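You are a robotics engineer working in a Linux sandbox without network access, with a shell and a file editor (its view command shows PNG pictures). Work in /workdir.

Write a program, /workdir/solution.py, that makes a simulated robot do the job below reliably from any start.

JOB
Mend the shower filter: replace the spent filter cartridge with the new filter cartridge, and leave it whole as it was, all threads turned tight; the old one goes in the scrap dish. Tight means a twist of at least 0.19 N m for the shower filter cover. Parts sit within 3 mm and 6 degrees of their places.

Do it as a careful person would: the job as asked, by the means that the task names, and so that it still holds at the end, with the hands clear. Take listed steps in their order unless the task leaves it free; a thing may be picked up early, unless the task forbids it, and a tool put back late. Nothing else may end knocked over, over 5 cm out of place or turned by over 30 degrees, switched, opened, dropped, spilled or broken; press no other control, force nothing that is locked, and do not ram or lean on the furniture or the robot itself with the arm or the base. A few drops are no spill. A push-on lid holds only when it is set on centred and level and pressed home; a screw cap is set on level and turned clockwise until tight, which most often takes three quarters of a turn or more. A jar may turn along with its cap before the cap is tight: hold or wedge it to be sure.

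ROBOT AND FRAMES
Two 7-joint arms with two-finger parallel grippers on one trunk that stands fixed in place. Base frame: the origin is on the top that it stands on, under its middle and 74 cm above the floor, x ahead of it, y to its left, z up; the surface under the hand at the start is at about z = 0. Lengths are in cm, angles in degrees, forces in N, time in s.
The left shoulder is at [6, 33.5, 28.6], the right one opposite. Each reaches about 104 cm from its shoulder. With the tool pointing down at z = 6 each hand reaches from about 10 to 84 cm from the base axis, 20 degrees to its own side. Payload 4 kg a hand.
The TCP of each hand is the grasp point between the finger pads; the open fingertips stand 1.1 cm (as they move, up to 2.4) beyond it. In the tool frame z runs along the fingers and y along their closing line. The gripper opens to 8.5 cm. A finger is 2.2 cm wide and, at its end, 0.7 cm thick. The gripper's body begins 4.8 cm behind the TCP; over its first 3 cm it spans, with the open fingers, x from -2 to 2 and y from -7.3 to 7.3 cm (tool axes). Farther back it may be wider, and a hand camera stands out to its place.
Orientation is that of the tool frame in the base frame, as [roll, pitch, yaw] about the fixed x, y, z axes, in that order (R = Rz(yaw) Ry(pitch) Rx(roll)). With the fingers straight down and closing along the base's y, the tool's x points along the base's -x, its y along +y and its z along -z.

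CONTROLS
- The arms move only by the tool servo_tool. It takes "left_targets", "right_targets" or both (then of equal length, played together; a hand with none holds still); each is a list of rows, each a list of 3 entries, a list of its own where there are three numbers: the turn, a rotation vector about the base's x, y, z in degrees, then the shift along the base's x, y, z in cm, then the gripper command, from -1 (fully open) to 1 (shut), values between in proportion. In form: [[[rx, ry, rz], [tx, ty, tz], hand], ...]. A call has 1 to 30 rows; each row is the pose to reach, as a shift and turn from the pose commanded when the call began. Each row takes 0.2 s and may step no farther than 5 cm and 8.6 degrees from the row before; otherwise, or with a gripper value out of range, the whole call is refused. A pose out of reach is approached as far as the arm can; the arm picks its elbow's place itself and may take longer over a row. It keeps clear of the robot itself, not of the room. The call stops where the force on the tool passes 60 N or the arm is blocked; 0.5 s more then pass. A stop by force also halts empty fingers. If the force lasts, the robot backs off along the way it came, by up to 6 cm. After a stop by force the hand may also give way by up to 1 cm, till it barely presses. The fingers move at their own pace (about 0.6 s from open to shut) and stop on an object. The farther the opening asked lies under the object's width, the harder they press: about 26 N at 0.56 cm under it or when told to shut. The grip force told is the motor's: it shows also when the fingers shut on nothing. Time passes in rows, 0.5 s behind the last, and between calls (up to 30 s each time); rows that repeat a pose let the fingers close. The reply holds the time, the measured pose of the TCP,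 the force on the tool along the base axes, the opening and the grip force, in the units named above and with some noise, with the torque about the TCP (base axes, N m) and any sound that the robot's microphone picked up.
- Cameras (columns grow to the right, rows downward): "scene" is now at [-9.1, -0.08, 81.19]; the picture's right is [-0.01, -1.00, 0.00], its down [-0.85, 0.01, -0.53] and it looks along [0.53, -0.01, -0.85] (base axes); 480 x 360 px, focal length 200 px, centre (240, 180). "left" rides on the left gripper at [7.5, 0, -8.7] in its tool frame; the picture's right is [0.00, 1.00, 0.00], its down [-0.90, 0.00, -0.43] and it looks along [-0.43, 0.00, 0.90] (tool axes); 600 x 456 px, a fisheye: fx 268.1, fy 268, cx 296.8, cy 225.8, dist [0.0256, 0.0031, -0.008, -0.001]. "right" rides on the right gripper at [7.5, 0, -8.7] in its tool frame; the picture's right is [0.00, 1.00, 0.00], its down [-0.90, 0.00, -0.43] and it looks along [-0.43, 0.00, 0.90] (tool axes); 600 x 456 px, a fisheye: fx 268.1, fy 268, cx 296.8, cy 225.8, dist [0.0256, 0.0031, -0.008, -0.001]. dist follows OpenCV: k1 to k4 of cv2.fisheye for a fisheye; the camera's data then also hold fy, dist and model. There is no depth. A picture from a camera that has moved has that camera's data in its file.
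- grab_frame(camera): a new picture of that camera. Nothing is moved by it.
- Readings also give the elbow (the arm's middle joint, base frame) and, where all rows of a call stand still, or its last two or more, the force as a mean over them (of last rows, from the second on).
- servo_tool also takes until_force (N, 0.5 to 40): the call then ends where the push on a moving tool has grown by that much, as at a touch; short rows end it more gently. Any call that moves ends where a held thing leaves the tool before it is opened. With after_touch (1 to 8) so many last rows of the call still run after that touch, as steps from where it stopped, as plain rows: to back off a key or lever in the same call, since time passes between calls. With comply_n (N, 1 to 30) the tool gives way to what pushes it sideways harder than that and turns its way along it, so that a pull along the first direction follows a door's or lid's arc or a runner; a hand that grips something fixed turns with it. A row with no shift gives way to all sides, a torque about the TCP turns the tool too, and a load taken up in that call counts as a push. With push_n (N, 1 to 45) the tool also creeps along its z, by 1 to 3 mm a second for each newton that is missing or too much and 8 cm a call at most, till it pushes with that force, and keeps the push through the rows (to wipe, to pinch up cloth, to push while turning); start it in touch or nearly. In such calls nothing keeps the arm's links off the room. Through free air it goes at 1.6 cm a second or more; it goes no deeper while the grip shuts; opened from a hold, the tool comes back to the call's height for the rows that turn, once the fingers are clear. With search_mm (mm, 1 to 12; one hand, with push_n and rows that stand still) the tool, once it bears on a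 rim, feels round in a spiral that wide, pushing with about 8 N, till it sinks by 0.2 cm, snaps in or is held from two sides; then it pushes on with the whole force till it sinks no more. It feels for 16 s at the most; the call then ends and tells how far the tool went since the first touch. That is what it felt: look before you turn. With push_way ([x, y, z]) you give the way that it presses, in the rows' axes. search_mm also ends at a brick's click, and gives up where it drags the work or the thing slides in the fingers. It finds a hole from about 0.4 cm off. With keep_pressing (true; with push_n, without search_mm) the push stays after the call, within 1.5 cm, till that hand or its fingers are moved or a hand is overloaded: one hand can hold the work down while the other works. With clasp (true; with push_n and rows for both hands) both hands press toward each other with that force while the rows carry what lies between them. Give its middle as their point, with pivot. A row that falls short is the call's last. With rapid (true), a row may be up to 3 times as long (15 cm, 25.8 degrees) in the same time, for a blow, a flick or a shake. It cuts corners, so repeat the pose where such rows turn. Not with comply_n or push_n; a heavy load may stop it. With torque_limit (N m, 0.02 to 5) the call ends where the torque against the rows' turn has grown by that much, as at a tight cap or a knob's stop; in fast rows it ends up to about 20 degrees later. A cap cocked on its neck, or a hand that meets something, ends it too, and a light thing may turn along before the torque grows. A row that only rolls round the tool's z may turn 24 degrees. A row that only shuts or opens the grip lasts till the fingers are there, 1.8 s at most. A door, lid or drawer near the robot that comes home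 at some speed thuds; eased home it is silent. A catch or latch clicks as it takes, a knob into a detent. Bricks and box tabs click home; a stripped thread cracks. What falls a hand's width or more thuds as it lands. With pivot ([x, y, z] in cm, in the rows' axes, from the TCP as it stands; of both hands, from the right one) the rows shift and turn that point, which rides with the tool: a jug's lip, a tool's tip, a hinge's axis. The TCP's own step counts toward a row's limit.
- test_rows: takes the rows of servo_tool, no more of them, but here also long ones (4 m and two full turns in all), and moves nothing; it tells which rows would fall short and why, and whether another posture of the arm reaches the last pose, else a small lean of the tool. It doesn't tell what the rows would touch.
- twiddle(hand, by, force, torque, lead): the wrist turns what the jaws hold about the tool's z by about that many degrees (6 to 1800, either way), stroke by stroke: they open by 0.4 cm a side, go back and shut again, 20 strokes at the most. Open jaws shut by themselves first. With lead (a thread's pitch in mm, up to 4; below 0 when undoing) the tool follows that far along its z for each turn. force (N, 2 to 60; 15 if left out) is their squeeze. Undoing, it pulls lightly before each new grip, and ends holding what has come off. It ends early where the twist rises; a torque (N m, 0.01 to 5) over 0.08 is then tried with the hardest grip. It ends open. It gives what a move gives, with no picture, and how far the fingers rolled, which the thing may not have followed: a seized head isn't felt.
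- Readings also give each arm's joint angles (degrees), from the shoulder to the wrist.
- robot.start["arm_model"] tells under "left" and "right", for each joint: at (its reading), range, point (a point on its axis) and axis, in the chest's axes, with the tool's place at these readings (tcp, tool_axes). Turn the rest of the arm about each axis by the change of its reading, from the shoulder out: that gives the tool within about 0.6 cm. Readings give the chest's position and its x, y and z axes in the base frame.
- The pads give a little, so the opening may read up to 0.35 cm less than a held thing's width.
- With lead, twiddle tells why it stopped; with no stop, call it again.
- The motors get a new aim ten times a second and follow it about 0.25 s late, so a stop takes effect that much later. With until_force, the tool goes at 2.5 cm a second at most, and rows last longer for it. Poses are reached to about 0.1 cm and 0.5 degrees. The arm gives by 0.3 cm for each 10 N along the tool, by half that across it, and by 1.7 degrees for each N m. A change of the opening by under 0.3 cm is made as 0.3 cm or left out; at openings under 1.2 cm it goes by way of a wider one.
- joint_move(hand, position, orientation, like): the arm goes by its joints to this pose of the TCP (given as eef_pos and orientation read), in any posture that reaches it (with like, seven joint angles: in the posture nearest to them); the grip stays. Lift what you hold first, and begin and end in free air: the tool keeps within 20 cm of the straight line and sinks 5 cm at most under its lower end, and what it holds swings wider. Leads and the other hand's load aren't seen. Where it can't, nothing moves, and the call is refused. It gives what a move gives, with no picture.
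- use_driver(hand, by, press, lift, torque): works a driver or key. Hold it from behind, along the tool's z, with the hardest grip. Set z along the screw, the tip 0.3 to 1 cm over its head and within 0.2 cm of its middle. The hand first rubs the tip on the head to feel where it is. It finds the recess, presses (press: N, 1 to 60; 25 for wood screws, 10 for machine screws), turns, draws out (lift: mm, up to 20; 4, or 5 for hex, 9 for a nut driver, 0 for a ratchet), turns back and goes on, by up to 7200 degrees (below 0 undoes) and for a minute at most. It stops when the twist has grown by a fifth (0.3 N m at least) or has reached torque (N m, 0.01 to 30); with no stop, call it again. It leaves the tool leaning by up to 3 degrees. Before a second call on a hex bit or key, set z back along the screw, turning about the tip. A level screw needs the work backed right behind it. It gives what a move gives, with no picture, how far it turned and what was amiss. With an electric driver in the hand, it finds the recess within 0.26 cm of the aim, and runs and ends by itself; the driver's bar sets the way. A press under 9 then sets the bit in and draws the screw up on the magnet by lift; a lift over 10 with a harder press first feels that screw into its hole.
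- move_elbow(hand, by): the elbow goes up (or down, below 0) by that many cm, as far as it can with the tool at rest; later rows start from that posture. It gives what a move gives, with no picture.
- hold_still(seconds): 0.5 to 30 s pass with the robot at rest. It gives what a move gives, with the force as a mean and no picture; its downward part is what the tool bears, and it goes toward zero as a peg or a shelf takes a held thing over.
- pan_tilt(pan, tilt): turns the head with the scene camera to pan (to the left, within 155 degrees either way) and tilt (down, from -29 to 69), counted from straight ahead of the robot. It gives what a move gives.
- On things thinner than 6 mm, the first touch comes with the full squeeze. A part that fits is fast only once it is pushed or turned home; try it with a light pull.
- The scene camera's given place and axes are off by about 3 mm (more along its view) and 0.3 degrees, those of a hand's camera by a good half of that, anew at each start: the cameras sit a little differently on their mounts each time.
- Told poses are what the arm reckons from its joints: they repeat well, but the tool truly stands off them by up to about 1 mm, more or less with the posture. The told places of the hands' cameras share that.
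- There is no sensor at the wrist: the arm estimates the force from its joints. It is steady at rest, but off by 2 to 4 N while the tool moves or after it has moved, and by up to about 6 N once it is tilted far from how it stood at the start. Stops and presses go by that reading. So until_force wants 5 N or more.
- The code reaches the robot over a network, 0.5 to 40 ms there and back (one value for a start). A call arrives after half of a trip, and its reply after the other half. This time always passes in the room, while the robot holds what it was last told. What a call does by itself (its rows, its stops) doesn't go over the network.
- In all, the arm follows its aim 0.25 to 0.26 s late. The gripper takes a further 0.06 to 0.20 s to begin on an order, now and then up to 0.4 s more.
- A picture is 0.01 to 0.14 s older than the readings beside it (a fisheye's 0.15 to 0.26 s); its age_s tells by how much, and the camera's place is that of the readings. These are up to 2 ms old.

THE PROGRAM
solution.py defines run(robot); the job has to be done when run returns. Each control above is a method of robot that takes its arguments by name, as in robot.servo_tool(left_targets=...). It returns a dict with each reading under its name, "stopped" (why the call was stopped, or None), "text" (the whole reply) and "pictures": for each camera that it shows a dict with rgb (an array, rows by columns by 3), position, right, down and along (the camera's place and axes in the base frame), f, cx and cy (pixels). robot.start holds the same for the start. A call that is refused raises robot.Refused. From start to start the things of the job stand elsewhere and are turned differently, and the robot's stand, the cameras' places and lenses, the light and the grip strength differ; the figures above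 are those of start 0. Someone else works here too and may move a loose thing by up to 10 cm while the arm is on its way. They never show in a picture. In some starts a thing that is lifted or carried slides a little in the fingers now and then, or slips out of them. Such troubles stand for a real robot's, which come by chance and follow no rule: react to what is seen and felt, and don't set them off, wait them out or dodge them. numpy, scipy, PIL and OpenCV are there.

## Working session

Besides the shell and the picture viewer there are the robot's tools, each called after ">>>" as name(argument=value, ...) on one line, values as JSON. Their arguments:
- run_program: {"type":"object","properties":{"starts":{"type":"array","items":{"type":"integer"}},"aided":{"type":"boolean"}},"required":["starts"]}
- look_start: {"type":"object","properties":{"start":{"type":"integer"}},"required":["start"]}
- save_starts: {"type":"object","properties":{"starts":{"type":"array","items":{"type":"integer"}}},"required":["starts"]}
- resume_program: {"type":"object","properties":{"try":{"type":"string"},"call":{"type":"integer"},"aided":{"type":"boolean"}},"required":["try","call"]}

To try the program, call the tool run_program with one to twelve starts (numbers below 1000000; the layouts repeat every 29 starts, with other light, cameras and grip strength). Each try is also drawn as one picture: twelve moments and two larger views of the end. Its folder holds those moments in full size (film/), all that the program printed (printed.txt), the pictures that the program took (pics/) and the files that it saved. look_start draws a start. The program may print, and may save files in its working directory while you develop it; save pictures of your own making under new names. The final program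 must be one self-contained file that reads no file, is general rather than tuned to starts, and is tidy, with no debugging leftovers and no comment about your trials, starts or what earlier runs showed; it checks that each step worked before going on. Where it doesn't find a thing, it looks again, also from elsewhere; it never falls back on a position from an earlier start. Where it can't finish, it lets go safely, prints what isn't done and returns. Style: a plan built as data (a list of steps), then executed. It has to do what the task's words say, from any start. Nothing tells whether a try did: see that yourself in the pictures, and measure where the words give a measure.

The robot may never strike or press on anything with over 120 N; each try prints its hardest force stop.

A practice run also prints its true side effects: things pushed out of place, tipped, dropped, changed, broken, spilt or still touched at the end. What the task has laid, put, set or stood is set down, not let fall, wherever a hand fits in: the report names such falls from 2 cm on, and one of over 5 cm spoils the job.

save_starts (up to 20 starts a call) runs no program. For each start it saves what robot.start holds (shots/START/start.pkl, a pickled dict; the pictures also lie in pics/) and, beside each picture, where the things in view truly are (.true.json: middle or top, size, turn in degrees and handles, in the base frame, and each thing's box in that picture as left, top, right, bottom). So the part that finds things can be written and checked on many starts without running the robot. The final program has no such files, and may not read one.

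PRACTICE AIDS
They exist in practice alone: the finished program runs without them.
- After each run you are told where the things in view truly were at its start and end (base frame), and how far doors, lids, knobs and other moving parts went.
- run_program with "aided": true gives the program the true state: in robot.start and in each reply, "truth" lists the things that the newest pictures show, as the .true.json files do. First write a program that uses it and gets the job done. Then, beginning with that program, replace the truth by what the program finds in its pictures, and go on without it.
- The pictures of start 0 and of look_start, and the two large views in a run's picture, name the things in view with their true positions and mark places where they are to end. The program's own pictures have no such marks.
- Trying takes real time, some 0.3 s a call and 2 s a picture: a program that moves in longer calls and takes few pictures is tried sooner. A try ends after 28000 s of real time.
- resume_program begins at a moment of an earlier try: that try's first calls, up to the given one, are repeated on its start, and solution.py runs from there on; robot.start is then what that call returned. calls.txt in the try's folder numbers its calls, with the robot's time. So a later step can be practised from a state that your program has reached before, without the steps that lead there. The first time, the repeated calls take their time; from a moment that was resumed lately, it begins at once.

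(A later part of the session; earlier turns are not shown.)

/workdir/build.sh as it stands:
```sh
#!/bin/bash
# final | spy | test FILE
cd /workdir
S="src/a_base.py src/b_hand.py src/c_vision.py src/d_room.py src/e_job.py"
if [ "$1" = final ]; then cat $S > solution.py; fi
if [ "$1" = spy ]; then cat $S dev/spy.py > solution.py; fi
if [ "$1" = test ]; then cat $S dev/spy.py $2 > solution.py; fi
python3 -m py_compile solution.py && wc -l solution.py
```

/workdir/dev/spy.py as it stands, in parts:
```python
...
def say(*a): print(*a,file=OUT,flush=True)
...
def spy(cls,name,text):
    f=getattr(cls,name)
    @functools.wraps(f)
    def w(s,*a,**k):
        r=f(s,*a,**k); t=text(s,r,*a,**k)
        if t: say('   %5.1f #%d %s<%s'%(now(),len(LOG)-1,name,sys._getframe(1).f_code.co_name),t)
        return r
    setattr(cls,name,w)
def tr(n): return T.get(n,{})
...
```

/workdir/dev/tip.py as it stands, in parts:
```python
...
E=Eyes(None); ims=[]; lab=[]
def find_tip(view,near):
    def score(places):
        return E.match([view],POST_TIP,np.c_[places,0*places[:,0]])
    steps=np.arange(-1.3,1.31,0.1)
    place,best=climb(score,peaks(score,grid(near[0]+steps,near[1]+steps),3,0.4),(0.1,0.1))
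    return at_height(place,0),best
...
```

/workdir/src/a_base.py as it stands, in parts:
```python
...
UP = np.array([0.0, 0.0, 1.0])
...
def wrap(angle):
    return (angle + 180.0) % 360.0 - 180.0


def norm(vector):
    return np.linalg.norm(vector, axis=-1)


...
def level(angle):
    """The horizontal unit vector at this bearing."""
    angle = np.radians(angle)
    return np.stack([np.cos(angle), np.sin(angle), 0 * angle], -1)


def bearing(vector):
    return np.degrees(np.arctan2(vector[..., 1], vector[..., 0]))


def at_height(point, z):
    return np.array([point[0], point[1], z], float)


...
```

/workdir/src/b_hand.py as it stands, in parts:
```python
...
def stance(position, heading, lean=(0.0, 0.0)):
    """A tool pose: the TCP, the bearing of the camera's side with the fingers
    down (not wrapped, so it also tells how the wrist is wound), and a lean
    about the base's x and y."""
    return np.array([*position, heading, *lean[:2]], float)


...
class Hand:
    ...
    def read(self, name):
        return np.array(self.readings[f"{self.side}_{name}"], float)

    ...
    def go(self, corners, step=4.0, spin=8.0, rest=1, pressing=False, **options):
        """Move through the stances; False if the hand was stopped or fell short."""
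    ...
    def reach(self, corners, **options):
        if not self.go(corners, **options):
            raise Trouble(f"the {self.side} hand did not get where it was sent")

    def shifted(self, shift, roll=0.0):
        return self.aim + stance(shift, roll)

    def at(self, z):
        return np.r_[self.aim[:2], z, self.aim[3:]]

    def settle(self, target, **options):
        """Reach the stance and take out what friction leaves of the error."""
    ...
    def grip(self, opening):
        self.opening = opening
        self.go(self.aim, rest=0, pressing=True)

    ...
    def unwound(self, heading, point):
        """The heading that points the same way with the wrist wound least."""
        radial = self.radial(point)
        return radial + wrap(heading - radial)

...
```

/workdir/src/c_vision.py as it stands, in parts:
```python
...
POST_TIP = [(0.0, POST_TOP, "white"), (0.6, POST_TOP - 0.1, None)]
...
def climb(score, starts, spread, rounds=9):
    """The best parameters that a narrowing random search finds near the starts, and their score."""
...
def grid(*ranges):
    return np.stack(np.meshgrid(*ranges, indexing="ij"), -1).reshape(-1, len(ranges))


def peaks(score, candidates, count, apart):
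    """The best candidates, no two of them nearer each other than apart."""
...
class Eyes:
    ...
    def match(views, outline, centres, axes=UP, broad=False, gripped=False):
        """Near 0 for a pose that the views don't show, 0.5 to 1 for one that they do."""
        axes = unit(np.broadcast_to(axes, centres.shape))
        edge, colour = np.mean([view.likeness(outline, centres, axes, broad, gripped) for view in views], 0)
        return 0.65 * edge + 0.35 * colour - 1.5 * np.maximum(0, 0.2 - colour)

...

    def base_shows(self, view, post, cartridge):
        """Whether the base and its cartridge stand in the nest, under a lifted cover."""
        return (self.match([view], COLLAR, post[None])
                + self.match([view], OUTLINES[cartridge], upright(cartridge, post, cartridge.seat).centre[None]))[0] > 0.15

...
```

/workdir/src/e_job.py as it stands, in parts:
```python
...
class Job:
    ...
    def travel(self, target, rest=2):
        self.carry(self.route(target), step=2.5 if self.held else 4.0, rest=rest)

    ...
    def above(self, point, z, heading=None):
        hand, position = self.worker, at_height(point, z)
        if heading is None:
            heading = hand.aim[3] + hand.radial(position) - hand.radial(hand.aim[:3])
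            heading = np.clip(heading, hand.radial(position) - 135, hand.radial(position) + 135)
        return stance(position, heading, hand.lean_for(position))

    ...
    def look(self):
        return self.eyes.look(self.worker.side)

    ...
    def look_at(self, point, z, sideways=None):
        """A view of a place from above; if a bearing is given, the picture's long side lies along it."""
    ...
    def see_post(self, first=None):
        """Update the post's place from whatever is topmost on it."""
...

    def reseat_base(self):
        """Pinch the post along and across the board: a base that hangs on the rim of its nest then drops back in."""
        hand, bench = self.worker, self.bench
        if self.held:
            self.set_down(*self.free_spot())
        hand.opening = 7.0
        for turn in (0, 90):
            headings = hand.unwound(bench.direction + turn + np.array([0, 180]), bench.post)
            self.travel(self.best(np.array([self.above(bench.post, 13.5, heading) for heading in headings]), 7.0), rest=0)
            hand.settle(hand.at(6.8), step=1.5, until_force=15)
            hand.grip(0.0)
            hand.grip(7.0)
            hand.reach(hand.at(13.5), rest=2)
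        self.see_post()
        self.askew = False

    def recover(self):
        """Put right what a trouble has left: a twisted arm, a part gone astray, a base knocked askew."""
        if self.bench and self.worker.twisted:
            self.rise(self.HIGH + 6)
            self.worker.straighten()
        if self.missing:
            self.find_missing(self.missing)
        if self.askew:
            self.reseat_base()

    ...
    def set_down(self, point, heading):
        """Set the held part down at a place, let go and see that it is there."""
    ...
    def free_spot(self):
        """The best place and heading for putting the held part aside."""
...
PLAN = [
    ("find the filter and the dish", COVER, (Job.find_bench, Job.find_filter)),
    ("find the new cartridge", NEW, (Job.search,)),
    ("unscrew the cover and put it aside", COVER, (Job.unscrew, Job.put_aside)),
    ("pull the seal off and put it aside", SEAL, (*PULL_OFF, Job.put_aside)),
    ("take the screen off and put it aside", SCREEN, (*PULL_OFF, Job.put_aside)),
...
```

```bash
cd /workdir && sed -n 318,500p src/e_job.py; cat dev/spy.py; cat dev/vw.py
```

```text
    def seen_offset(self, view):
        return self.eyes.find_held(view, self.worker, self.held, self.in_hand, False)[0].centre[0]

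    def sits_well(self, view):
        """Whether the held part is still in the good grip in which it was taken."""
        seen, _ = self.eyes.find_held(view, self.worker, self.held, self.in_hand, True)
        sunk = seen.centre[2] - self.in_hand.centre[2]
        if self.mark is None or sunk > 0.75 or abs(self.seen_offset(view) - self.mark) > 0.18:
            self.mark, self.in_hand = None, seen
        return self.mark is not None

    def close_on(self, part, pose):
        hand = self.worker
        hand.grip(0.0 if part in self.bench.stack else part.squeeze)
        if abs(hand.gap - 2 * part.radius + 0.12) > 0.36:
            hand.grip(min(8.5, 2 * part.radius + 2))
            hand.go(hand.shifted(-4 * hand.turn.apply(UP)))
            raise Trouble(f"the fingers did not close on the {part.name}")
        back = hand.turn.inv()
        self.held, self.mark = part, None
        self.in_hand = Pose(back.apply(pose.centre - hand.position) * [1, 0, 1], unit(back.apply(pose.axis) * [1, 0, 1]))
        if part is not COVER and pitch_of(self.in_hand) < -45:
            self.in_hand.axis *= -1

    def let_go(self):
        self.worker.grip(min(8.5, 2 * self.held.radius + 1.5))
        self.held = None

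    # ---- taking and leaving loose parts

    @staticmethod
    def grip_height(part):
        """Of the TCP over the middle of an upright part."""
        return part.bite + tip_reach(2 * part.radius) - part.height / 2

    @staticmethod
    def opening_for(part):
        return min(8.5, 2 * part.radius + 2.4)

    def grasps(self, part, pose):
        """Stances in which the fingers can take a part by its round side. For
        one that lies, the hand leans toward its top, so that it can stand it up."""
        hand, toward = self.worker, unit(pose.axis * [1, 1, 0])
        if pose.tilt < 35:
            lean = lean_to(toward, pose.tilt) if pose.tilt > 3 else hand.lean_for(pose.centre + 2 * UP)
            position = pose.centre + self.grip_height(part) * pose.axis
            return np.array([stance(position, heading, lean) for heading in self.headings(position)])
        ways = [toward, -toward] if part is not COVER and pose.tilt > 80 else [toward]
        grasps = np.array([stance(pose.centre, hand.unwound(bearing(way), pose.centre), lean_to(way, lean))
                           for way in ways for lean in self.PICK_LEANS])
        grasps[:, :3] -= (tip_reach(2 * part.radius) - min(1.1, part.radius - 1)) * turn_of(grasps).apply(UP)
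        return grasps

    def plan_grasp(self, part, ignore):
        """The best grasp of a loose part, and its cost. A lying part is best
        taken with the hand leaning far enough to stand it up."""
        pose = self.bench.loose[part]
        grasps = self.grasps(part, pose)
        cost = self.cost(grasps, self.opening_for(part), ignore)
        if pose.tilt >= 35:
            cost += np.resize([0.0, 0.2, 1.5, 1.7], len(cost))
        return grasps[np.argmin(cost)], cost.min()

    def move_nearest(self, point, but=None):
        """Take the loose part that is most in the way at a place somewhere else."""
        distance = {part: norm((pose.centre - point)[:2]) - part.height
                    for part, pose in self.bench.loose.items() if part is not but}
        self.grasp(min(distance, key=distance.get), clearing=False)
        self.set_down(*self.free_spot())

    def grasp(self, part, clearing=True):
        """Take a loose part, looking at it again on the way down. Another that is in the way is moved first."""
        hand, bench = self.worker, self.bench
        hand.opening = self.opening_for(part)
        overview = self.find(part)
        planned, cost = self.plan_grasp(part, [part])
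        if clearing and cost > self.plan_grasp(part, bench.loose)[1] + 7:
            self.move_nearest(bench.loose[part].centre, but=part)
            return self.grasp(part, clearing=False)
        if self.effort(planned[None])[0] > 24:
            raise Trouble(f"the {part.name} is out of reach")
        clear = part.height - part.bite + 3.0
        self.travel(backed(planned, clear))
        seen = any(self.sight(part, [view, overview], 1.5) for view in self.views())
        pose = bench.loose[part]
        grasp = min(self.grasps(part, pose), key=lambda grasp: norm(grasp[3:] - planned[3:]))
        if not seen or norm(grasp[:3] - planned[:3]) > 1.5 or norm(grasp[3:] - planned[3:]) > 25:
            raise Trouble(f"the {part.name} is not as it was seen before")
        hand.reach(backed(grasp, clear), rest=0)
        if hand.go(grasp, step=0.5, until_force=12):
            hand.settle(grasp)
        elif norm(hand.position - grasp[:3]) > 0.6:
            hand.go(backed(hand.aim, clear))
            raise Trouble(f"the fingers met something at the {part.name}")
        self.close_on(part, pose)
        del bench.loose[part]
        self.wrong = []
        view = self.look()
        if pose.tilt > 3:
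            self.see_held(view)
        if abs(pitch_of(self.in_hand)) < 6:
            self.mark = self.seen_offset(view)
        self.carry(hand.shifted(2.5 * UP), step=1.5, rest=2)
        self.sits_well(self.look())

    def pick_up(self, part):
        """Get a part into a good grip, standing it up or setting it down first if need be."""
        if part in self.bench.stack:
            return
        for _ in range(4):
            if self.held is not part:
                self.grasp(part)
            if self.mark is not None:
                return
            self.set_down(*self.free_spot())
        raise Trouble(f"the {part.name} does not sit well in the fingers")

    def resting_tilt(self):
        """The held part is to stand, unless the hand can't lean that far: then it is laid on its side first."""
        return 90.0 * (pitch_of(self.in_hand) > 82)

    def holding_stance(self, point, floor, heading):
        """The stance that holds the part as it is to rest on a floor at this height."""
        pitch, tilt = pitch_of(self.in_hand), self.resting_tilt()
        centre = at_height(point, floor + np.interp(tilt, *rests(self.held)))
        lean = lean_to(level(heading), tilt - pitch) * (abs(pitch) > 4) + self.worker.lean_for(centre + 2 * UP)
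        pose = stance(centre, heading, lean)
        return pose - stance(turn_of(pose).apply(self.in_hand.centre), 0)

    def set_down(self, point, heading):
        """Set the held part down at a place, let go and see that it is there."""
        hand, part, bench = self.worker, self.held, self.bench
        floor = bench.floor(point)
        target = self.holding_stance(point, floor, heading)
        self.travel(target + stance(3.0 * UP, 0), rest=1)
        touched = hand.feel_down(target[2] - 2.0, target[2])
        self.check_grip()
        if not touched:
            raise Trouble(f"the {part.name} found no footing")
        self.let_go()
        bench.loose[part] = upright(part, point, floor)
        hand.go(backed(hand.aim, part.height - part.bite + 3.0), rest=2)
        if not self.sight(part, [self.look()], 3.0):
            self.lose(part, point, "did not stay where it was put")

    def free_spot(self):
        """The best place and heading for putting the held part aside."""
        bench, hand, part = self.bench, self.worker, self.held
        spots = np.array([bench.place(u, v) for u, v in grid(np.arange(-38, 38.1, 1.5), np.arange(-3.6, 3.7, 1.8))])
        wanted = [(bench.post, 11.5, 2), (bench.dish, 11.5, 2), (np.zeros(3), 20, 3), (self.holder.shoulder, 22, 3)]
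        wanted += [(pose.centre, 12 if COVER in (part, other) else 8, 1) for other, pose in bench.loose.items()]
        cost = norm(spots - hand.aim[:3]) / 15
        for point, distance, weight in wanted:
            cost += weight * np.maximum(0, distance - norm((spots - point)[:, :2])) ** 1.5
        span = norm((spots - hand.shoulder)[:, :2])
        cost += 3 * np.maximum(0, 28.5 - span) + 3 * np.maximum(0, span - 68)
        if SPENT in bench.stack and part.height > 2:
            side = level(self.hold_stance(self.holder)[0][3] + 180)
            along = np.clip((spots - bench.post) @ side, 0, 2.4 * part.height)
            cost += 3 * np.maximum(0, 12 - norm((spots - bench.post - along[:, None] * side)[:, :2]))
        choices = []
        for index in np.argsort(cost)[:40]:
            headings = self.headings(spots[index])
            stances = np.array([self.holding_stance(spots[index], BOARD_TOP, heading) for heading in headings])
            needed = [stances]
            if self.resting_tilt():
                needed.append(np.c_[stances[:, :4], lean_to(level(headings), self.PICK_LEANS[0])[:, :2]])
            room = sum(self.cost(each, self.opening_for(part)) for each in needed)
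            choices.append((cost[index] + room.min(), index, headings[np.argmin(room)]))
        _, index, heading = min(choices)
        return spots[index], heading

    def put_aside(self, part):
        """Leave a part standing clear of the filter."""
        bench = self.bench
        for _ in range(3):
            if self.held is not part:
                if bench.loose[part].tilt < 20 and norm((bench.loose[part].centre - bench.post)[:2]) > 9:
                    return
                self.grasp(part)
            self.set_down(*self.free_spot())
        if bench.loose[part].tilt > 20:


# ---- development harness
import pickle, sys, functools
np.set_printoptions(suppress=True, precision=2)
NAMES={COVER:'shower filter cover',SEAL:'filter seal',SCREEN:'steel sediment screen',SPENT:'spent filter cartridge',NEW:'new filter cartridge'}
LOG=[]; T={}; JOB=[]; OUT=open('trace.txt','w')
def say(*a): print(*a,file=OUT,flush=True)
def now(): return JOB[0].worker.readings['time']
def look(s,camera):
    rep=s.robot.grab_frame(camera=camera); j=JOB[0]; h=j.worker
    P=dict(rep['pictures'][camera]); v=View(dict(P),np.zeros(6) if camera=='scene' else s.mount); v.n=len(LOG)
    P['rgb']=cv2.imencode('.png',P['rgb'])[1].tobytes(); f=sys._getframe(1)
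    while f.f_code.co_name in('look','look_at','views','<genexpr>','w'): f=f.f_back
    P.update(side=camera,tag=f.f_code.co_name,step=j.step,truth=rep.get('truth',[]),tcp=h.position,rpy=h.read('orientation'),gap=h.gap,time=now(),held=j.held.name if j.held else None,stack=[p.name for p in j.bench.stack] if j.bench else [],mount=s.mount.copy())
    LOG.append(P)
    for t in P['truth']:
        o=T.get(t['name'])
        if o and 'centre' in t and norm(np.subtract(t['centre'],o['centre']))>0.45 and t['name'] not in (NAMES.get(j.held),NAMES.get(j.last)): say('   MOVED',t['name'],o['centre'],t['centre'],t['tilt'])
        T[t['name']]=t
    if j.held: j.last=j.held
    return v
Eyes.look=look
def spy(cls,name,text):
    f=getattr(cls,name)
    @functools.wraps(f)
    def w(s,*a,**k):
        r=f(s,*a,**k); t=text(s,r,*a,**k)
        if t: say('   %5.1f #%d %s<%s'%(now(),len(LOG)-1,name,sys._getframe(1).f_code.co_name),t)
        return r
    setattr(cls,name,w)
def tr(n): return T.get(n,{})
def err(p,n): return 'err %s tilt %s'%(p-tr(n)['centre'],tr(n)['tilt']) if n in T else ''
spy(Eyes,'find_board',lambda s,r,v:'%s %s'%(r,err(r[0],'shower filter work board') if r else ''))
spy(Eyes,'find_dish',lambda s,r,v,near,reach:'%s %.2f %s'%(r[0][:2],r[1],err(r[0],'scrap dish')) if r[1]>0.3 else '')
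spy(Eyes,'find_post',lambda s,r,v,p,*a:'' if sys._getframe(3).f_code.co_name=='calibrate' or sys._getframe(2).f_code.co_name=='calibrate' else '%s %s %.2f %s'%(p and p.name,r[0][:2],r[1],err(r[0],'shower filter base')))
spy(Eyes,'calibrate',lambda s,r,*a:'%s mount %s %s'%(r,s.mount,err(r,'shower filter base')))
spy(Eyes,'base_shows',lambda s,r,v,post,c:'%s %.2f %.2f'%(r,s.match([v],COLLAR,post[None])[0],s.match([v],OUTLINES[c],upright(c,post,c.seat).centre[None])[0]))
spy(Eyes,'find_loose',lambda s,r,v,p,*a:r[0] and (r[1]>0.4 or a[2]!=11.5) and '%s n%d %s tilt %.0f dir %.0f s %.2f %s'%(p.name,len(v),r[0].centre,r[0].tilt,bearing(r[0].axis),r[1],err(r[0].centre,NAMES[p])))
spy(Eyes,'find_held',lambda s,r,v,h,p,b,slid:'%s %s %s pitch %.0f s %.2f was %s true %s'%(p.name,'free' if slid else 'x',r[0].centre,pitch_of(r[0]),r[1],b.centre,(h.turn.inv().apply(tr(NAMES[p])['centre']-h.position),tr(NAMES[p])['tilt']) if NAMES[p] in T else ''))
spy(Hand,'feel_down',lambda s,r,low,exp:'%s over %.2f'%(r,s.position[2]-exp))
spy(Hand,'push_down',lambda s,r,low,f:'over %.2f'%(r-low))
def go_text(s,r,*a,**k):
    t=s.readings['text']; extra=[l for l in t.split('\n') if l and not l.startswith(('left','right','chest','head','time','stopped'))]
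    if (not r and 'until_force' not in k and 'torque_limit' not in k) or extra: return '%s ok %s p %s F %s J %s %s %s'%(s.side,r,s.position,s.read('ft_force'),s.read('joint angles').round(),(s.readings['stopped'] or '')[:110],extra)
spy(Hand,'go',go_text)
def rel(s):
    y={t['name']:t['yaw'] for t in s.worker.readings.get('truth',[])}
    return y.get(NAMES[COVER],np.nan)
spy(Job,'stroke',lambda s,r,a,*k,**kw:'%.0f %s yaw %.0f T %.2f grip %.0f gap %.2f'%(a,r,rel(s),s.worker.read('ft_torque')[2],s.worker.read('gripper_force'),s.worker.gap))
spy(Job,'close_on',lambda s,r,p,pose:'%s gap %.2f force %.0f at %s'%(p.name,s.worker.gap,s.worker.read('gripper_force'),s.worker.aim))
spy(Job,'free_spot',lambda s,r:'%s %.0f'%(r[0][:2],r[1]))
spy(Job,'hold_base',lambda s,r,t:'%s J %s'%(t,s.holder.read('joint angles').round()))
_init=Job.__init__
def init(s,robot): _init(s,robot); JOB.append(s); s.last=None; s.step=''
Job.__init__=init
_execute=execute
def execute(job,step):
    job.step=step[0]; say('==',step[0],now()); return _execute(job,step)
_print=print
def print(*a,**k):
    _print(*a,**k)
    if not k: say('!!',now(),*a)
def dump(): pickle.dump(LOG,open('log.pkl','wb'))
_run=run
def run(robot):
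    try: _run(robot)
    finally: dump()
spy(Hand,'straighten',lambda s,r:'%s J %s p %s aim %s'%(s.side,s.read('joint angles').round(),s.position,s.aim))
spy(Job,'stand_by',lambda s,r,h:'%s J %s'%(h.side,h.read('joint angles').round()) if abs(h.read('joint angles')[2])>40 else '')
spy(Job,'travel',lambda s,r,*a,**k:'J %s'%s.worker.read('joint angles').round() if abs(s.worker.read('joint angles')[2])>55 else '')
spy(Job,'plan_grasp',lambda s,r,p,ig:'%s %s cost %.1f'%(p.name,*r) if r[1]>2 else '')
spy(Job,'move_nearest',lambda s,r,*a,**k:'done')
import sys; sys.path.insert(0,'/workdir')
for f in ('a_base','b_hand','c_vision','d_room'): exec(open(f'/workdir/src/{f}.py').read())
from lg import load,bgr
from mont import mont
import glob,pickle,json,time
np.set_printoptions(suppress=True,precision=3,linewidth=200)
NAMES={COVER:'shower filter cover',SEAL:'filter seal',SCREEN:'steel sediment screen',SPENT:'spent filter cartridge',NEW:'new filter cartridge'}
PART={p.name:p for p in NAMES}
def draw(im,view,outline,centre,axis,scale=1,origin=(0,0),col=(0,0,255)):
    a,b=across(axis)
    for r,h,_ in outline:
        if r==0: continue
        px=view.project(centre+h*axis+r*(level(np.arange(0,360,12.))[:,:2]@np.array([a,b])))
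        for q in (px-origin+0.5)*scale-0.5: cv2.circle(im,(int(q[0]*8),int(q[1]*8)),6,col,-1,cv2.LINE_AA,3)
def zoom(view,shapes,w=60,size=330,at=None):
    c=view.project(shapes[0][1] if at is None else at); o=np.round(c).astype(int)-w
    im=cv2.getRectSubPix(view.picture['rgb'][...,::-1].copy(),(2*w,2*w),(float(o[0]+w-0.5),float(o[1]+w-0.5)))
    im=cv2.resize(im,(size,size),interpolation=cv2.INTER_CUBIC)
    for s in shapes: draw(im,view,*s,scale=size/2/w,origin=o)
    return im
def bench_of(L):
    T={}
    for P in L[::-1]: T.update(P['T'])
    g=lambda n:at_height(T[n]['centre'],0)
    B=Bench(g('shower filter work board'),T['shower filter work board']['yaw'],g('scrap dish'),[np.array([6,33.5,28.6]),np.array([6,-33.5,28.6])]); B.post=g('shower filter base'); return B
```

```bash
cd /workdir && python3 - <<'E'
p='src/c_vision.py'; s=open(p).read()
s=s.replace('''    def base_shows(self, view, post, cartridge):''','''    def find_tip(self, view, near):
        """Where the tip of the post is, even of a leaning one, and how well that matches."""
        def score(places):
            return self.match([view], POST_TIP, np.c_[places, np.zeros(len(places))])

        steps = np.arange(-1.3, 1.31, 0.1)
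        place, best = climb(score, peaks(score, grid(near[0] + steps, near[1] + steps), 3, 0.4), (0.1, 0.1))
        return at_height(place, 0), best

    def base_shows(self, view, post, cartridge):''')
open(p,'w').write(s)
p='src/e_job.py'; s=open(p).read()
a=s.index('    def reseat_base(self):'); b=s.index('    def recover(self):')
s=s[:a]+'''    def reseat_base(self):
        """Pinch the post upright if it leans: a base that hangs on the rim of its nest then drops back in."""
        hand, bench = self.worker, self.bench
        if self.held:
            self.set_down(*self.free_spot())
        hand.opening = 7.0
        for _ in range(4):
            tip, score = self.eyes.find_tip(self.look_at(bench.post, 13.5), bench.post)
            lean = tip - bench.post
            if score < 0.55 or norm(lean) < 0.3:
                break
            place = bench.post + 0.7 * lean
            headings = hand.unwound(bearing(lean) + np.array([-90, 90]), place)
            self.travel(self.best(np.array([self.above(place, 13.5, heading) for heading in headings]), 7.0), rest=0)
            hand.settle(hand.at(6.8), step=1.5, until_force=15)
            hand.grip(0.0)
            hand.grip(7.0)
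            hand.reach(hand.at(13.5), rest=2)
        self.see_post()
        self.askew = False

'''+s[b:]
open(p,'w').write(s)
s=open('dev/spy.py').read()
if 'find_tip' not in s:
    s+='''spy(Eyes,'find_tip',lambda s,r,v,near:'TW lean %s s %.2f base %s tilt %s'%((r[0]-near)[:2],r[1],np.subtract(tr('shower filter base').get('centre',0),near),tr('shower filter base').get('tilt')))\n'''
    open('dev/spy.py','w').write(s)
E
./build.sh test dev/t_askew.py; grep -h TW runs/048_*/trace.txt | cut -c1-200 | head -60
```

```text
1747 solution.py
TW n3 way -180 far 0.48 ([25.1, 24.1, 5.3], 10, -91.0) jump 0.53 s 0.87 -> ([25.2, 24.1, 5.3], 10, -90.0)
TW    again ([25.1, 24.0, 4.8], 0, -90.0)
TW n3 way 0 far 0.59 ([25.1, 23.4, 5.7], 0, -90.0) jump 0.77 s 0.86 -> ([25.1, 24.1, 5.2], 9, -90.0)
TW    again ([25.1, 24.0, 4.8], 0, -90.0)
TW n3 way -90 far 0.56 ([25.0, 24.0, 5.3], 10, -91.0) jump 0.32 s 0.90 -> ([25.2, 24.0, 5.2], 9, -91.0)
TW    again ([25.2, 23.9, 4.8], 0, -90.0)
TW n3 way -180 far 0.39 ([25.1, 24.0, 5.3], 10, -90.0) jump 0.55 s 0.83 -> ([25.2, 24.0, 5.2], 10, -90.0)
TW    again ([25.1, 23.6, 5.2], 9, -90.0)
TW    again ([25.1, 24.0, 4.8], 0, -90.0)
TW n3 way 135 far 0.58 ([25.5, 24.5, 5.7], 0, -90.0) jump 0.53 s 0.87 -> ([24.7, 23.5, 5.6], 12, -89.0)
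TW    again ([25.1, 23.9, 4.8], 0, -90.0)
TW n0 way -135 far 0.35 ([25.2, 23.6, 5.2], 9, -90.0) jump 0.18 s 0.63 -> ([25.2, 23.6, 5.2], 9, -91.0)
TW    again ([25.2, 23.7, 5.2], 9, -91.0)
TW    again ([25.3, 24.3, 5.3], 11, -90.0)
TW n0 way 0 far 0.30 ([25.3, 23.9, 5.3], 10, -90.0) jump 0.43 s 0.57 -> ([25.2, 24.2, 5.3], 10, -91.0)
TW    again ([25.2, 24.2, 5.3], 10, -90.0)
TW    again ([25.3, 24.4, 5.3], 11, -90.0)
TW n0 way 0 far 0.38 ([25.3, 24.5, 5.7], 0, -90.0) jump 0.42 s 0.60 -> ([25.4, 24.7, 5.7], 0, -91.0)
TW    again ([25.1, 24.6, 5.7], 0, -90.0)
TW    again ([25.0, 24.5, 5.7], 0, -90.0)
TW n0 way 90 far 0.32 ([25.3, 24.6, 5.7], 0, -88.0) jump 0.24 s 0.61 -> ([24.7, 24.5, 5.7], 0, -86.0)
TW    again ([24.4, 24.5, 5.7], 0, -86.0)
TW    again ([24.1, 24.5, 5.7], 0, -86.0)
TW n0 way 90 far 0.33 ([24.4, 24.4, 5.7], 0, -86.0) jump 0.41 s 0.58 -> ([23.8, 24.4, 5.7], 0, -86.0)
TW    again ([24.3, 24.4, 5.7], 0, -89.0)
TW    again ([24.7, 24.3, 5.7], 0, -92.0)
TW n3 way -90 far 0.45 ([25.6, -10.0, 5.3], 10, 46.0) jump 0.41 s 0.82 -> ([25.2, -9.7, 5.2], 9, 46.0)
TW    again ([25.3, -9.9, 4.8], 0, 45.0)
TW n3 way -180 far 0.47 ([25.3, -9.9, 5.3], 10, 46.0) jump 0.52 s 0.90 -> ([25.5, -9.8, 5.2], 9, 45.0)
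TW    again ([25.4, -9.8, 4.8], 0, 45.0)
TW n3 way -90 far 0.36 ([25.6, -10.1, 5.7], 0, 45.0) jump 0.17 s 0.90 -> ([25.4, -10.1, 5.7], 0, 45.0)
TW    again ([25.2, -10.1, 5.3], 10, 45.0)
TW    again ([25.5, -9.7, 5.2], 9, 45.0)
TW n3 way 90 far 0.40 ([25.5, -9.1, 5.7], 0, 44.0) jump 0.62 s 0.90 -> ([25.8, -9.4, 5.7], 0, 44.0)
TW    again ([25.5, -9.2, 5.7], 0, 44.0)
TW    again ([25.2, -9.0, 5.7], 0, 44.0)
TW n3 way 90 far 0.52 ([24.7, -8.6, 5.7], 0, 45.0) jump 0.74 s 0.91 -> ([24.9, -8.9, 5.7], 0, 44.0)
TW    again ([24.5, -8.7, 5.7], 0, 44.0)
TW    again ([24.7, -9.1, 5.3], 12, 44.0)
TW n0 way -45 far 0.49 ([27.7, -8.3, 5.7], 0, 45.0) jump 0.40 s 0.70 -> ([26.9, -8.0, 5.2], 9, 46.0)
TW    again ([26.9, -8.1, 5.2], 9, 45.0)
TW    again ([27.0, -8.2, 5.2], 9, 45.0)
TW n0 way -45 far 0.60 ([28.0, -8.6, 5.7], 0, 44.0) jump 0.49 s 0.62 -> ([27.0, -8.2, 5.2], 9, 45.0)
TW    again ([27.3, -8.5, 5.3], 10, 45.0)
TW    again ([27.6, -8.7, 5.3], 11, 45.0)
TW n0 way 90 far 0.42 ([27.6, -9.0, 5.7], 0, 46.0) jump 0.53 s 0.62 -> ([27.8, -9.0, 5.7], 0, 47.0)
TW    again ([27.2, -8.4, 5.3], 10, 45.0)
TW    again ([27.2, -8.4, 5.3], 10, 45.0)
TW n0 way 90 far 0.57 ([27.2, -8.2, 5.2], 9, 45.0) jump 0.96 s 0.54 -> ([27.2, -8.2, 5.2], 9, 46.0)
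TW    again ([27.4, -8.1, 4.8], 0, 45.0)
TW n0 way -90 far 0.59 ([27.7, -8.4, 5.3], 10, 45.0) jump 0.62 s 0.54 -> ([27.3, -8.0, 5.2], 9, 46.0)
TW    again ([27.4, -8.1, 5.2], 10, 45.0)
TW    again ([27.3, -8.2, 5.2], 10, 45.0)
TW n3 way 0 far 0.44 ([39.9, -18.8, 5.3], 10, 89.0) jump 0.59 s 0.79 -> ([39.9, -18.8, 5.3], 10, 89.0)
TW    again ([39.9, -19.1, 4.8], 0, 90.0)
TW n3 way -180 far 0.34 ([39.9, -19.0, 5.2], 10, 90.0) jump 0.67 s 0.90 -> ([40.0, -19.0, 5.2], 9, 90.0)
TW    again ([39.9, -19.0, 4.8], 0, 90.0)
TW n3 way 45 far 0.52 ([39.5, -18.6, 5.7], 0, 90.0) jump 0.92 s 0.87 -> ([40.1, -19.0, 5.2], 9, 89.0)
TW    again ([40.0, -19.0, 4.8], 0, 90.0)
TW n3 way 0 far 0.33 ([40.0, -18.7, 5.7], 0, 90.0) jump 0.53 s 0.87 -> ([39.7, -19.0, 5.2], 9, 90.0)
```

```bash
cd /workdir && cat > dev/t_askew.py <<'E'

# ---- set the base on its nest's rim, then reseat it
def base_truth(s):
    s.look(); t=T['shower filter base']; return t['centre'],t['tilt'],t['yaw']
def stage(s,part):
    hand,bench=s.worker,s.bench; rng=np.random.default_rng(int(bench.post[0]*100)+len(bench.stack))
    for k in range(6):
        if s.held: s.set_down(*s.free_spot())
        hand.opening=7.0
        s.travel(s.above(bench.post,13.5)); s.see_post()
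        way=bench.direction+rng.integers(4)*90+rng.choice([0,0,0,45]); far=rng.uniform(0.28,0.45)
        hand.settle(hand.at(6.8),step=1.5); hand.grip(0.0)
        hand.reach(hand.shifted(1.2*UP)); hand.reach(hand.shifted(far*level(way))); hand.go(hand.shifted(-0.25*UP))
        hand.grip(7.0); hand.reach(hand.at(13.5),rest=2)
        a=base_truth(s); good=bench.post
        s.askew=True
        try: s.reseat_base()
        except Trouble as t: say('TW trouble',t)
        say('TW n%d way %.0f far %.2f'%(len(bench.stack),wrap(way-bench.direction),far),a,'->',base_truth(s))
        for again in range(4):
            if T['shower filter base']['centre'][2]>4.9:
                hand.opening=7.0; s.travel(s.above(good,13.5)); hand.settle(stance(at_height(T['shower filter base']['centre'],T['shower filter base']['centre'][2]+2.0),hand.aim[3]+90*(again%2))); hand.grip(0.0)
                hand.go(hand.shifted(0.6*UP)); hand.go(stance(at_height(good,hand.aim[2]),hand.aim[3])); hand.go(hand.at(6.9)); hand.grip(7.0); hand.reach(hand.at(13.5),rest=2)
                bench.post=good; s.askew=False
                say('TW    reset',base_truth(s))
PLAN[3:]=[("askew",None,(stage,)),*PLAN[3:6],("askew",None,(stage,))]
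E
./build.sh test dev/t_askew.py
```

```text
1746 solution.py
```

>>> run_program(starts=[10,2,5,14], aided=true)

```text
start 10: the program ran to its end; ended at 695 s after 561 calls; force stops 0; side effects: sf base tipped; sf base was pushed out of place; picture: runs/049_start10/film.png
truly, at the start (base frame, cm): new filter cartridge middle [28.1, 1.9, 2.9], turned 37.0 degrees; shower filter cover middle [25.1, 24.0, 6.8], turned -90.0 degrees; scrap top [25.7, -18.0, 1.3], turned -90.0 degrees; shower filter leaflet middle [50.5, 1.5, 13.3], turned -103.0 degrees; shower filter work board middle [27.5, 6.0, 0.9], turned -90.0 degrees; scrap dish middle [25.7, -18.0, 2.2], turned -90.0 degrees; shower filter base middle [25.1, 24.0, 4.8], turned -90.0 degrees
truly, at the end (base frame, cm): new filter cartridge middle [28.1, 1.9, 2.9], turned 37.0 degrees; steel sediment screen middle [30.8, 31.9, 2.8], turned 123.0 degrees; filter seal middle [31.4, 32.6, 2.4], turned 70.0 degrees; shower filter cover middle [31.2, 14.0, 5.0], turned -64.0 degrees; spent filter cartridge middle [29.2, 30.4, 3.7], turned 76.0 degrees; scrap top [25.7, -18.0, 1.3], turned -90.0 degrees; shower filter base middle [29.3, 30.4, 3.6], turned 69.0 degrees; shower filter work board middle [27.5, 6.0, 0.9], turned -90.0 degrees; shower filter leaflet middle [50.5, 1.5, 13.3], turned -103.0 degrees
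askew: the right hand did not get where it was sent
askew: the right hand did not get where it was sent
askew: the filter does not look as it should
askew: the filter does not look as it should
askew: the filter does not look as it should
askew: the filter does not look as it should
askew: the filter does not look as it should
Not done: askew; pull the seal off and put it aside; take the screen off and put it aside; pull the spent cartridge off and put it in the dish; askew

start 2: the program ran to its end; ended at 513 s after 398 calls; force stops 0; side effects: none; picture: runs/049_start2/film.png
truly, at the start (base frame, cm): new filter cartridge middle [42.5, -2.0, 2.4], turned -175.0 degrees; shower filter cover middle [25.4, -9.8, 6.8], turned 45.0 degrees; scrap top [54.7, 20.3, 1.3], turned 45.0 degrees; shower filter leaflet middle [24.8, 25.8, 13.3], turned 52.0 degrees; scrap dish middle [54.7, 20.3, 2.2], turned 45.0 degrees; shower filter work board middle [36.4, 4.6, 0.9], turned 45.0 degrees; shower filter base middle [25.4, -9.8, 4.8], turned 45.0 degrees
truly, at the end (base frame, cm): new filter cartridge middle [42.5, -2.1, 2.4], turned -175.0 degrees; steel sediment screen middle [25.6, -10.1, 7.6], turned 37.0 degrees; filter seal middle [25.7, -10.2, 8.5], turned 44.0 degrees; shower filter cover middle [29.4, 2.6, 5.0], turned 103.0 degrees; spent filter cartridge middle [25.4, -9.8, 5.2], turned 39.0 degrees; scrap top [54.7, 20.3, 1.3], turned 45.0 degrees; shower filter base middle [25.3, -9.8, 5.3], turned 44.0 degrees; shower filter work board middle [36.4, 4.6, 0.9], turned 45.0 degrees; shower filter leaflet middle [24.8, 25.8, 13.3], turned 52.0 degrees
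askew: the left hand did not get where it was sent
askew: the filter does not look as it should
askew: the working hand did not get where it was sent
askew: the filter does not look as it should
askew: the left hand did not get where it was sent
askew: the left hand did not get where it was sent
askew: the filter does not look as it should
Not done: askew; pull the seal off and put it aside; take the screen off and put it aside; pull the spent cartridge off and put it in the dish; askew

start 5: the program ran to its end; ended at 1360 s after 1085 calls; force stops 0; side effects: none; picture: runs/049_start5/film.png
truly, at the start (base frame, cm): new filter cartridge middle [35.2, -3.1, 2.9], turned 161.0 degrees; shower filter cover middle [39.9, -19.0, 6.8], turned 90.0 degrees; scrap top [39.3, 23.0, 1.3], turned 90.0 degrees; scrap dish middle [39.3, 23.0, 2.2], turned 90.0 degrees; shower filter work board middle [37.5, -1.0, 0.9], turned 90.0 degrees; shower filter leaflet middle [16.0, 3.9, 13.3], turned 91.0 degrees; shower filter base middle [39.9, -19.0, 4.8], turned 90.0 degrees
truly, at the end (base frame, cm): new filter cartridge middle [35.2, -3.1, 2.9], turned 161.0 degrees; steel sediment screen middle [40.1, -18.9, 8.1], turned 77.0 degrees; filter seal middle [40.1, -18.9, 9.0], turned 90.0 degrees; shower filter cover middle [39.4, -31.3, 5.0], turned 120.0 degrees; spent filter cartridge middle [40.2, -18.8, 5.6], turned 90.0 degrees; scrap top [39.3, 23.0, 1.3], turned 90.0 degrees; shower filter base middle [40.1, -18.8, 5.7], turned 90.0 degrees; shower filter work board middle [37.5, -1.0, 0.9], turned 90.0 degrees; shower filter leaflet middle [16.0, 3.9, 13.3], turned 91.0 degrees
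askew: the right hand did not get where it was sent
askew: the right hand did not get where it was sent
askew: the right hand did not get where it was sent
askew: the filter does not look as it should
askew: the right hand did not get where it was sent
askew: the filter does not look as it should
askew: the right hand did not get where it was sent
Not done: askew; pull the seal off and put it aside; take the screen off and put it aside; pull the spent cartridge off and put it in the dish; askew

start 14: the program ran to its end; ended at 588 s after 457 calls; force stops 0; side effects: none; picture: runs/049_start14/film.png
truly, at the start (base frame, cm): new filter cartridge middle [39.7, -7.8, 2.9], turned 154.0 degrees; shower filter cover middle [31.0, -9.9, 6.8], turned 0.0 degrees; scrap top [73.0, -9.3, 1.3], turned 0.0 degrees; shower filter leaflet middle [60.8, 12.7, 13.3], turned 3.0 degrees; shower filter work board middle [49.0, -7.5, 0.9], turned 0.0 degrees; scrap dish middle [73.0, -9.3, 2.2], turned 0.0 degrees; shower filter base middle [31.0, -9.9, 4.8], turned 0.0 degrees
truly, at the end (base frame, cm): new filter cartridge middle [39.7, -7.7, 2.9], turned 154.0 degrees; steel sediment screen middle [30.4, -9.9, 7.5], turned -1.0 degrees; filter seal middle [30.4, -9.8, 8.5], turned 1.0 degrees; shower filter cover middle [18.6, -9.2, 5.0], turned 39.0 degrees; spent filter cartridge middle [31.0, -9.8, 5.2], turned 8.0 degrees; scrap top [73.0, -9.3, 1.3], turned 0.0 degrees; shower filter base middle [30.9, -9.8, 5.2], turned 0.0 degrees; shower filter work board middle [49.0, -7.4, 0.9], turned 0.0 degrees; shower filter leaflet middle [60.8, 12.7, 13.3], turned 3.0 degrees
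askew: the left hand did not get where it was sent
askew: the filter does not look as it should
askew: the working hand did not get where it was sent
askew: the filter does not look as it should
askew: the left hand did not get where it was sent
askew: the left hand did not get where it was sent
askew: the filter does not look as it should
Not done: askew; pull the seal off and put it aside; take the screen off and put it aside; pull the spent cartridge off and put it in the dish; askew
```

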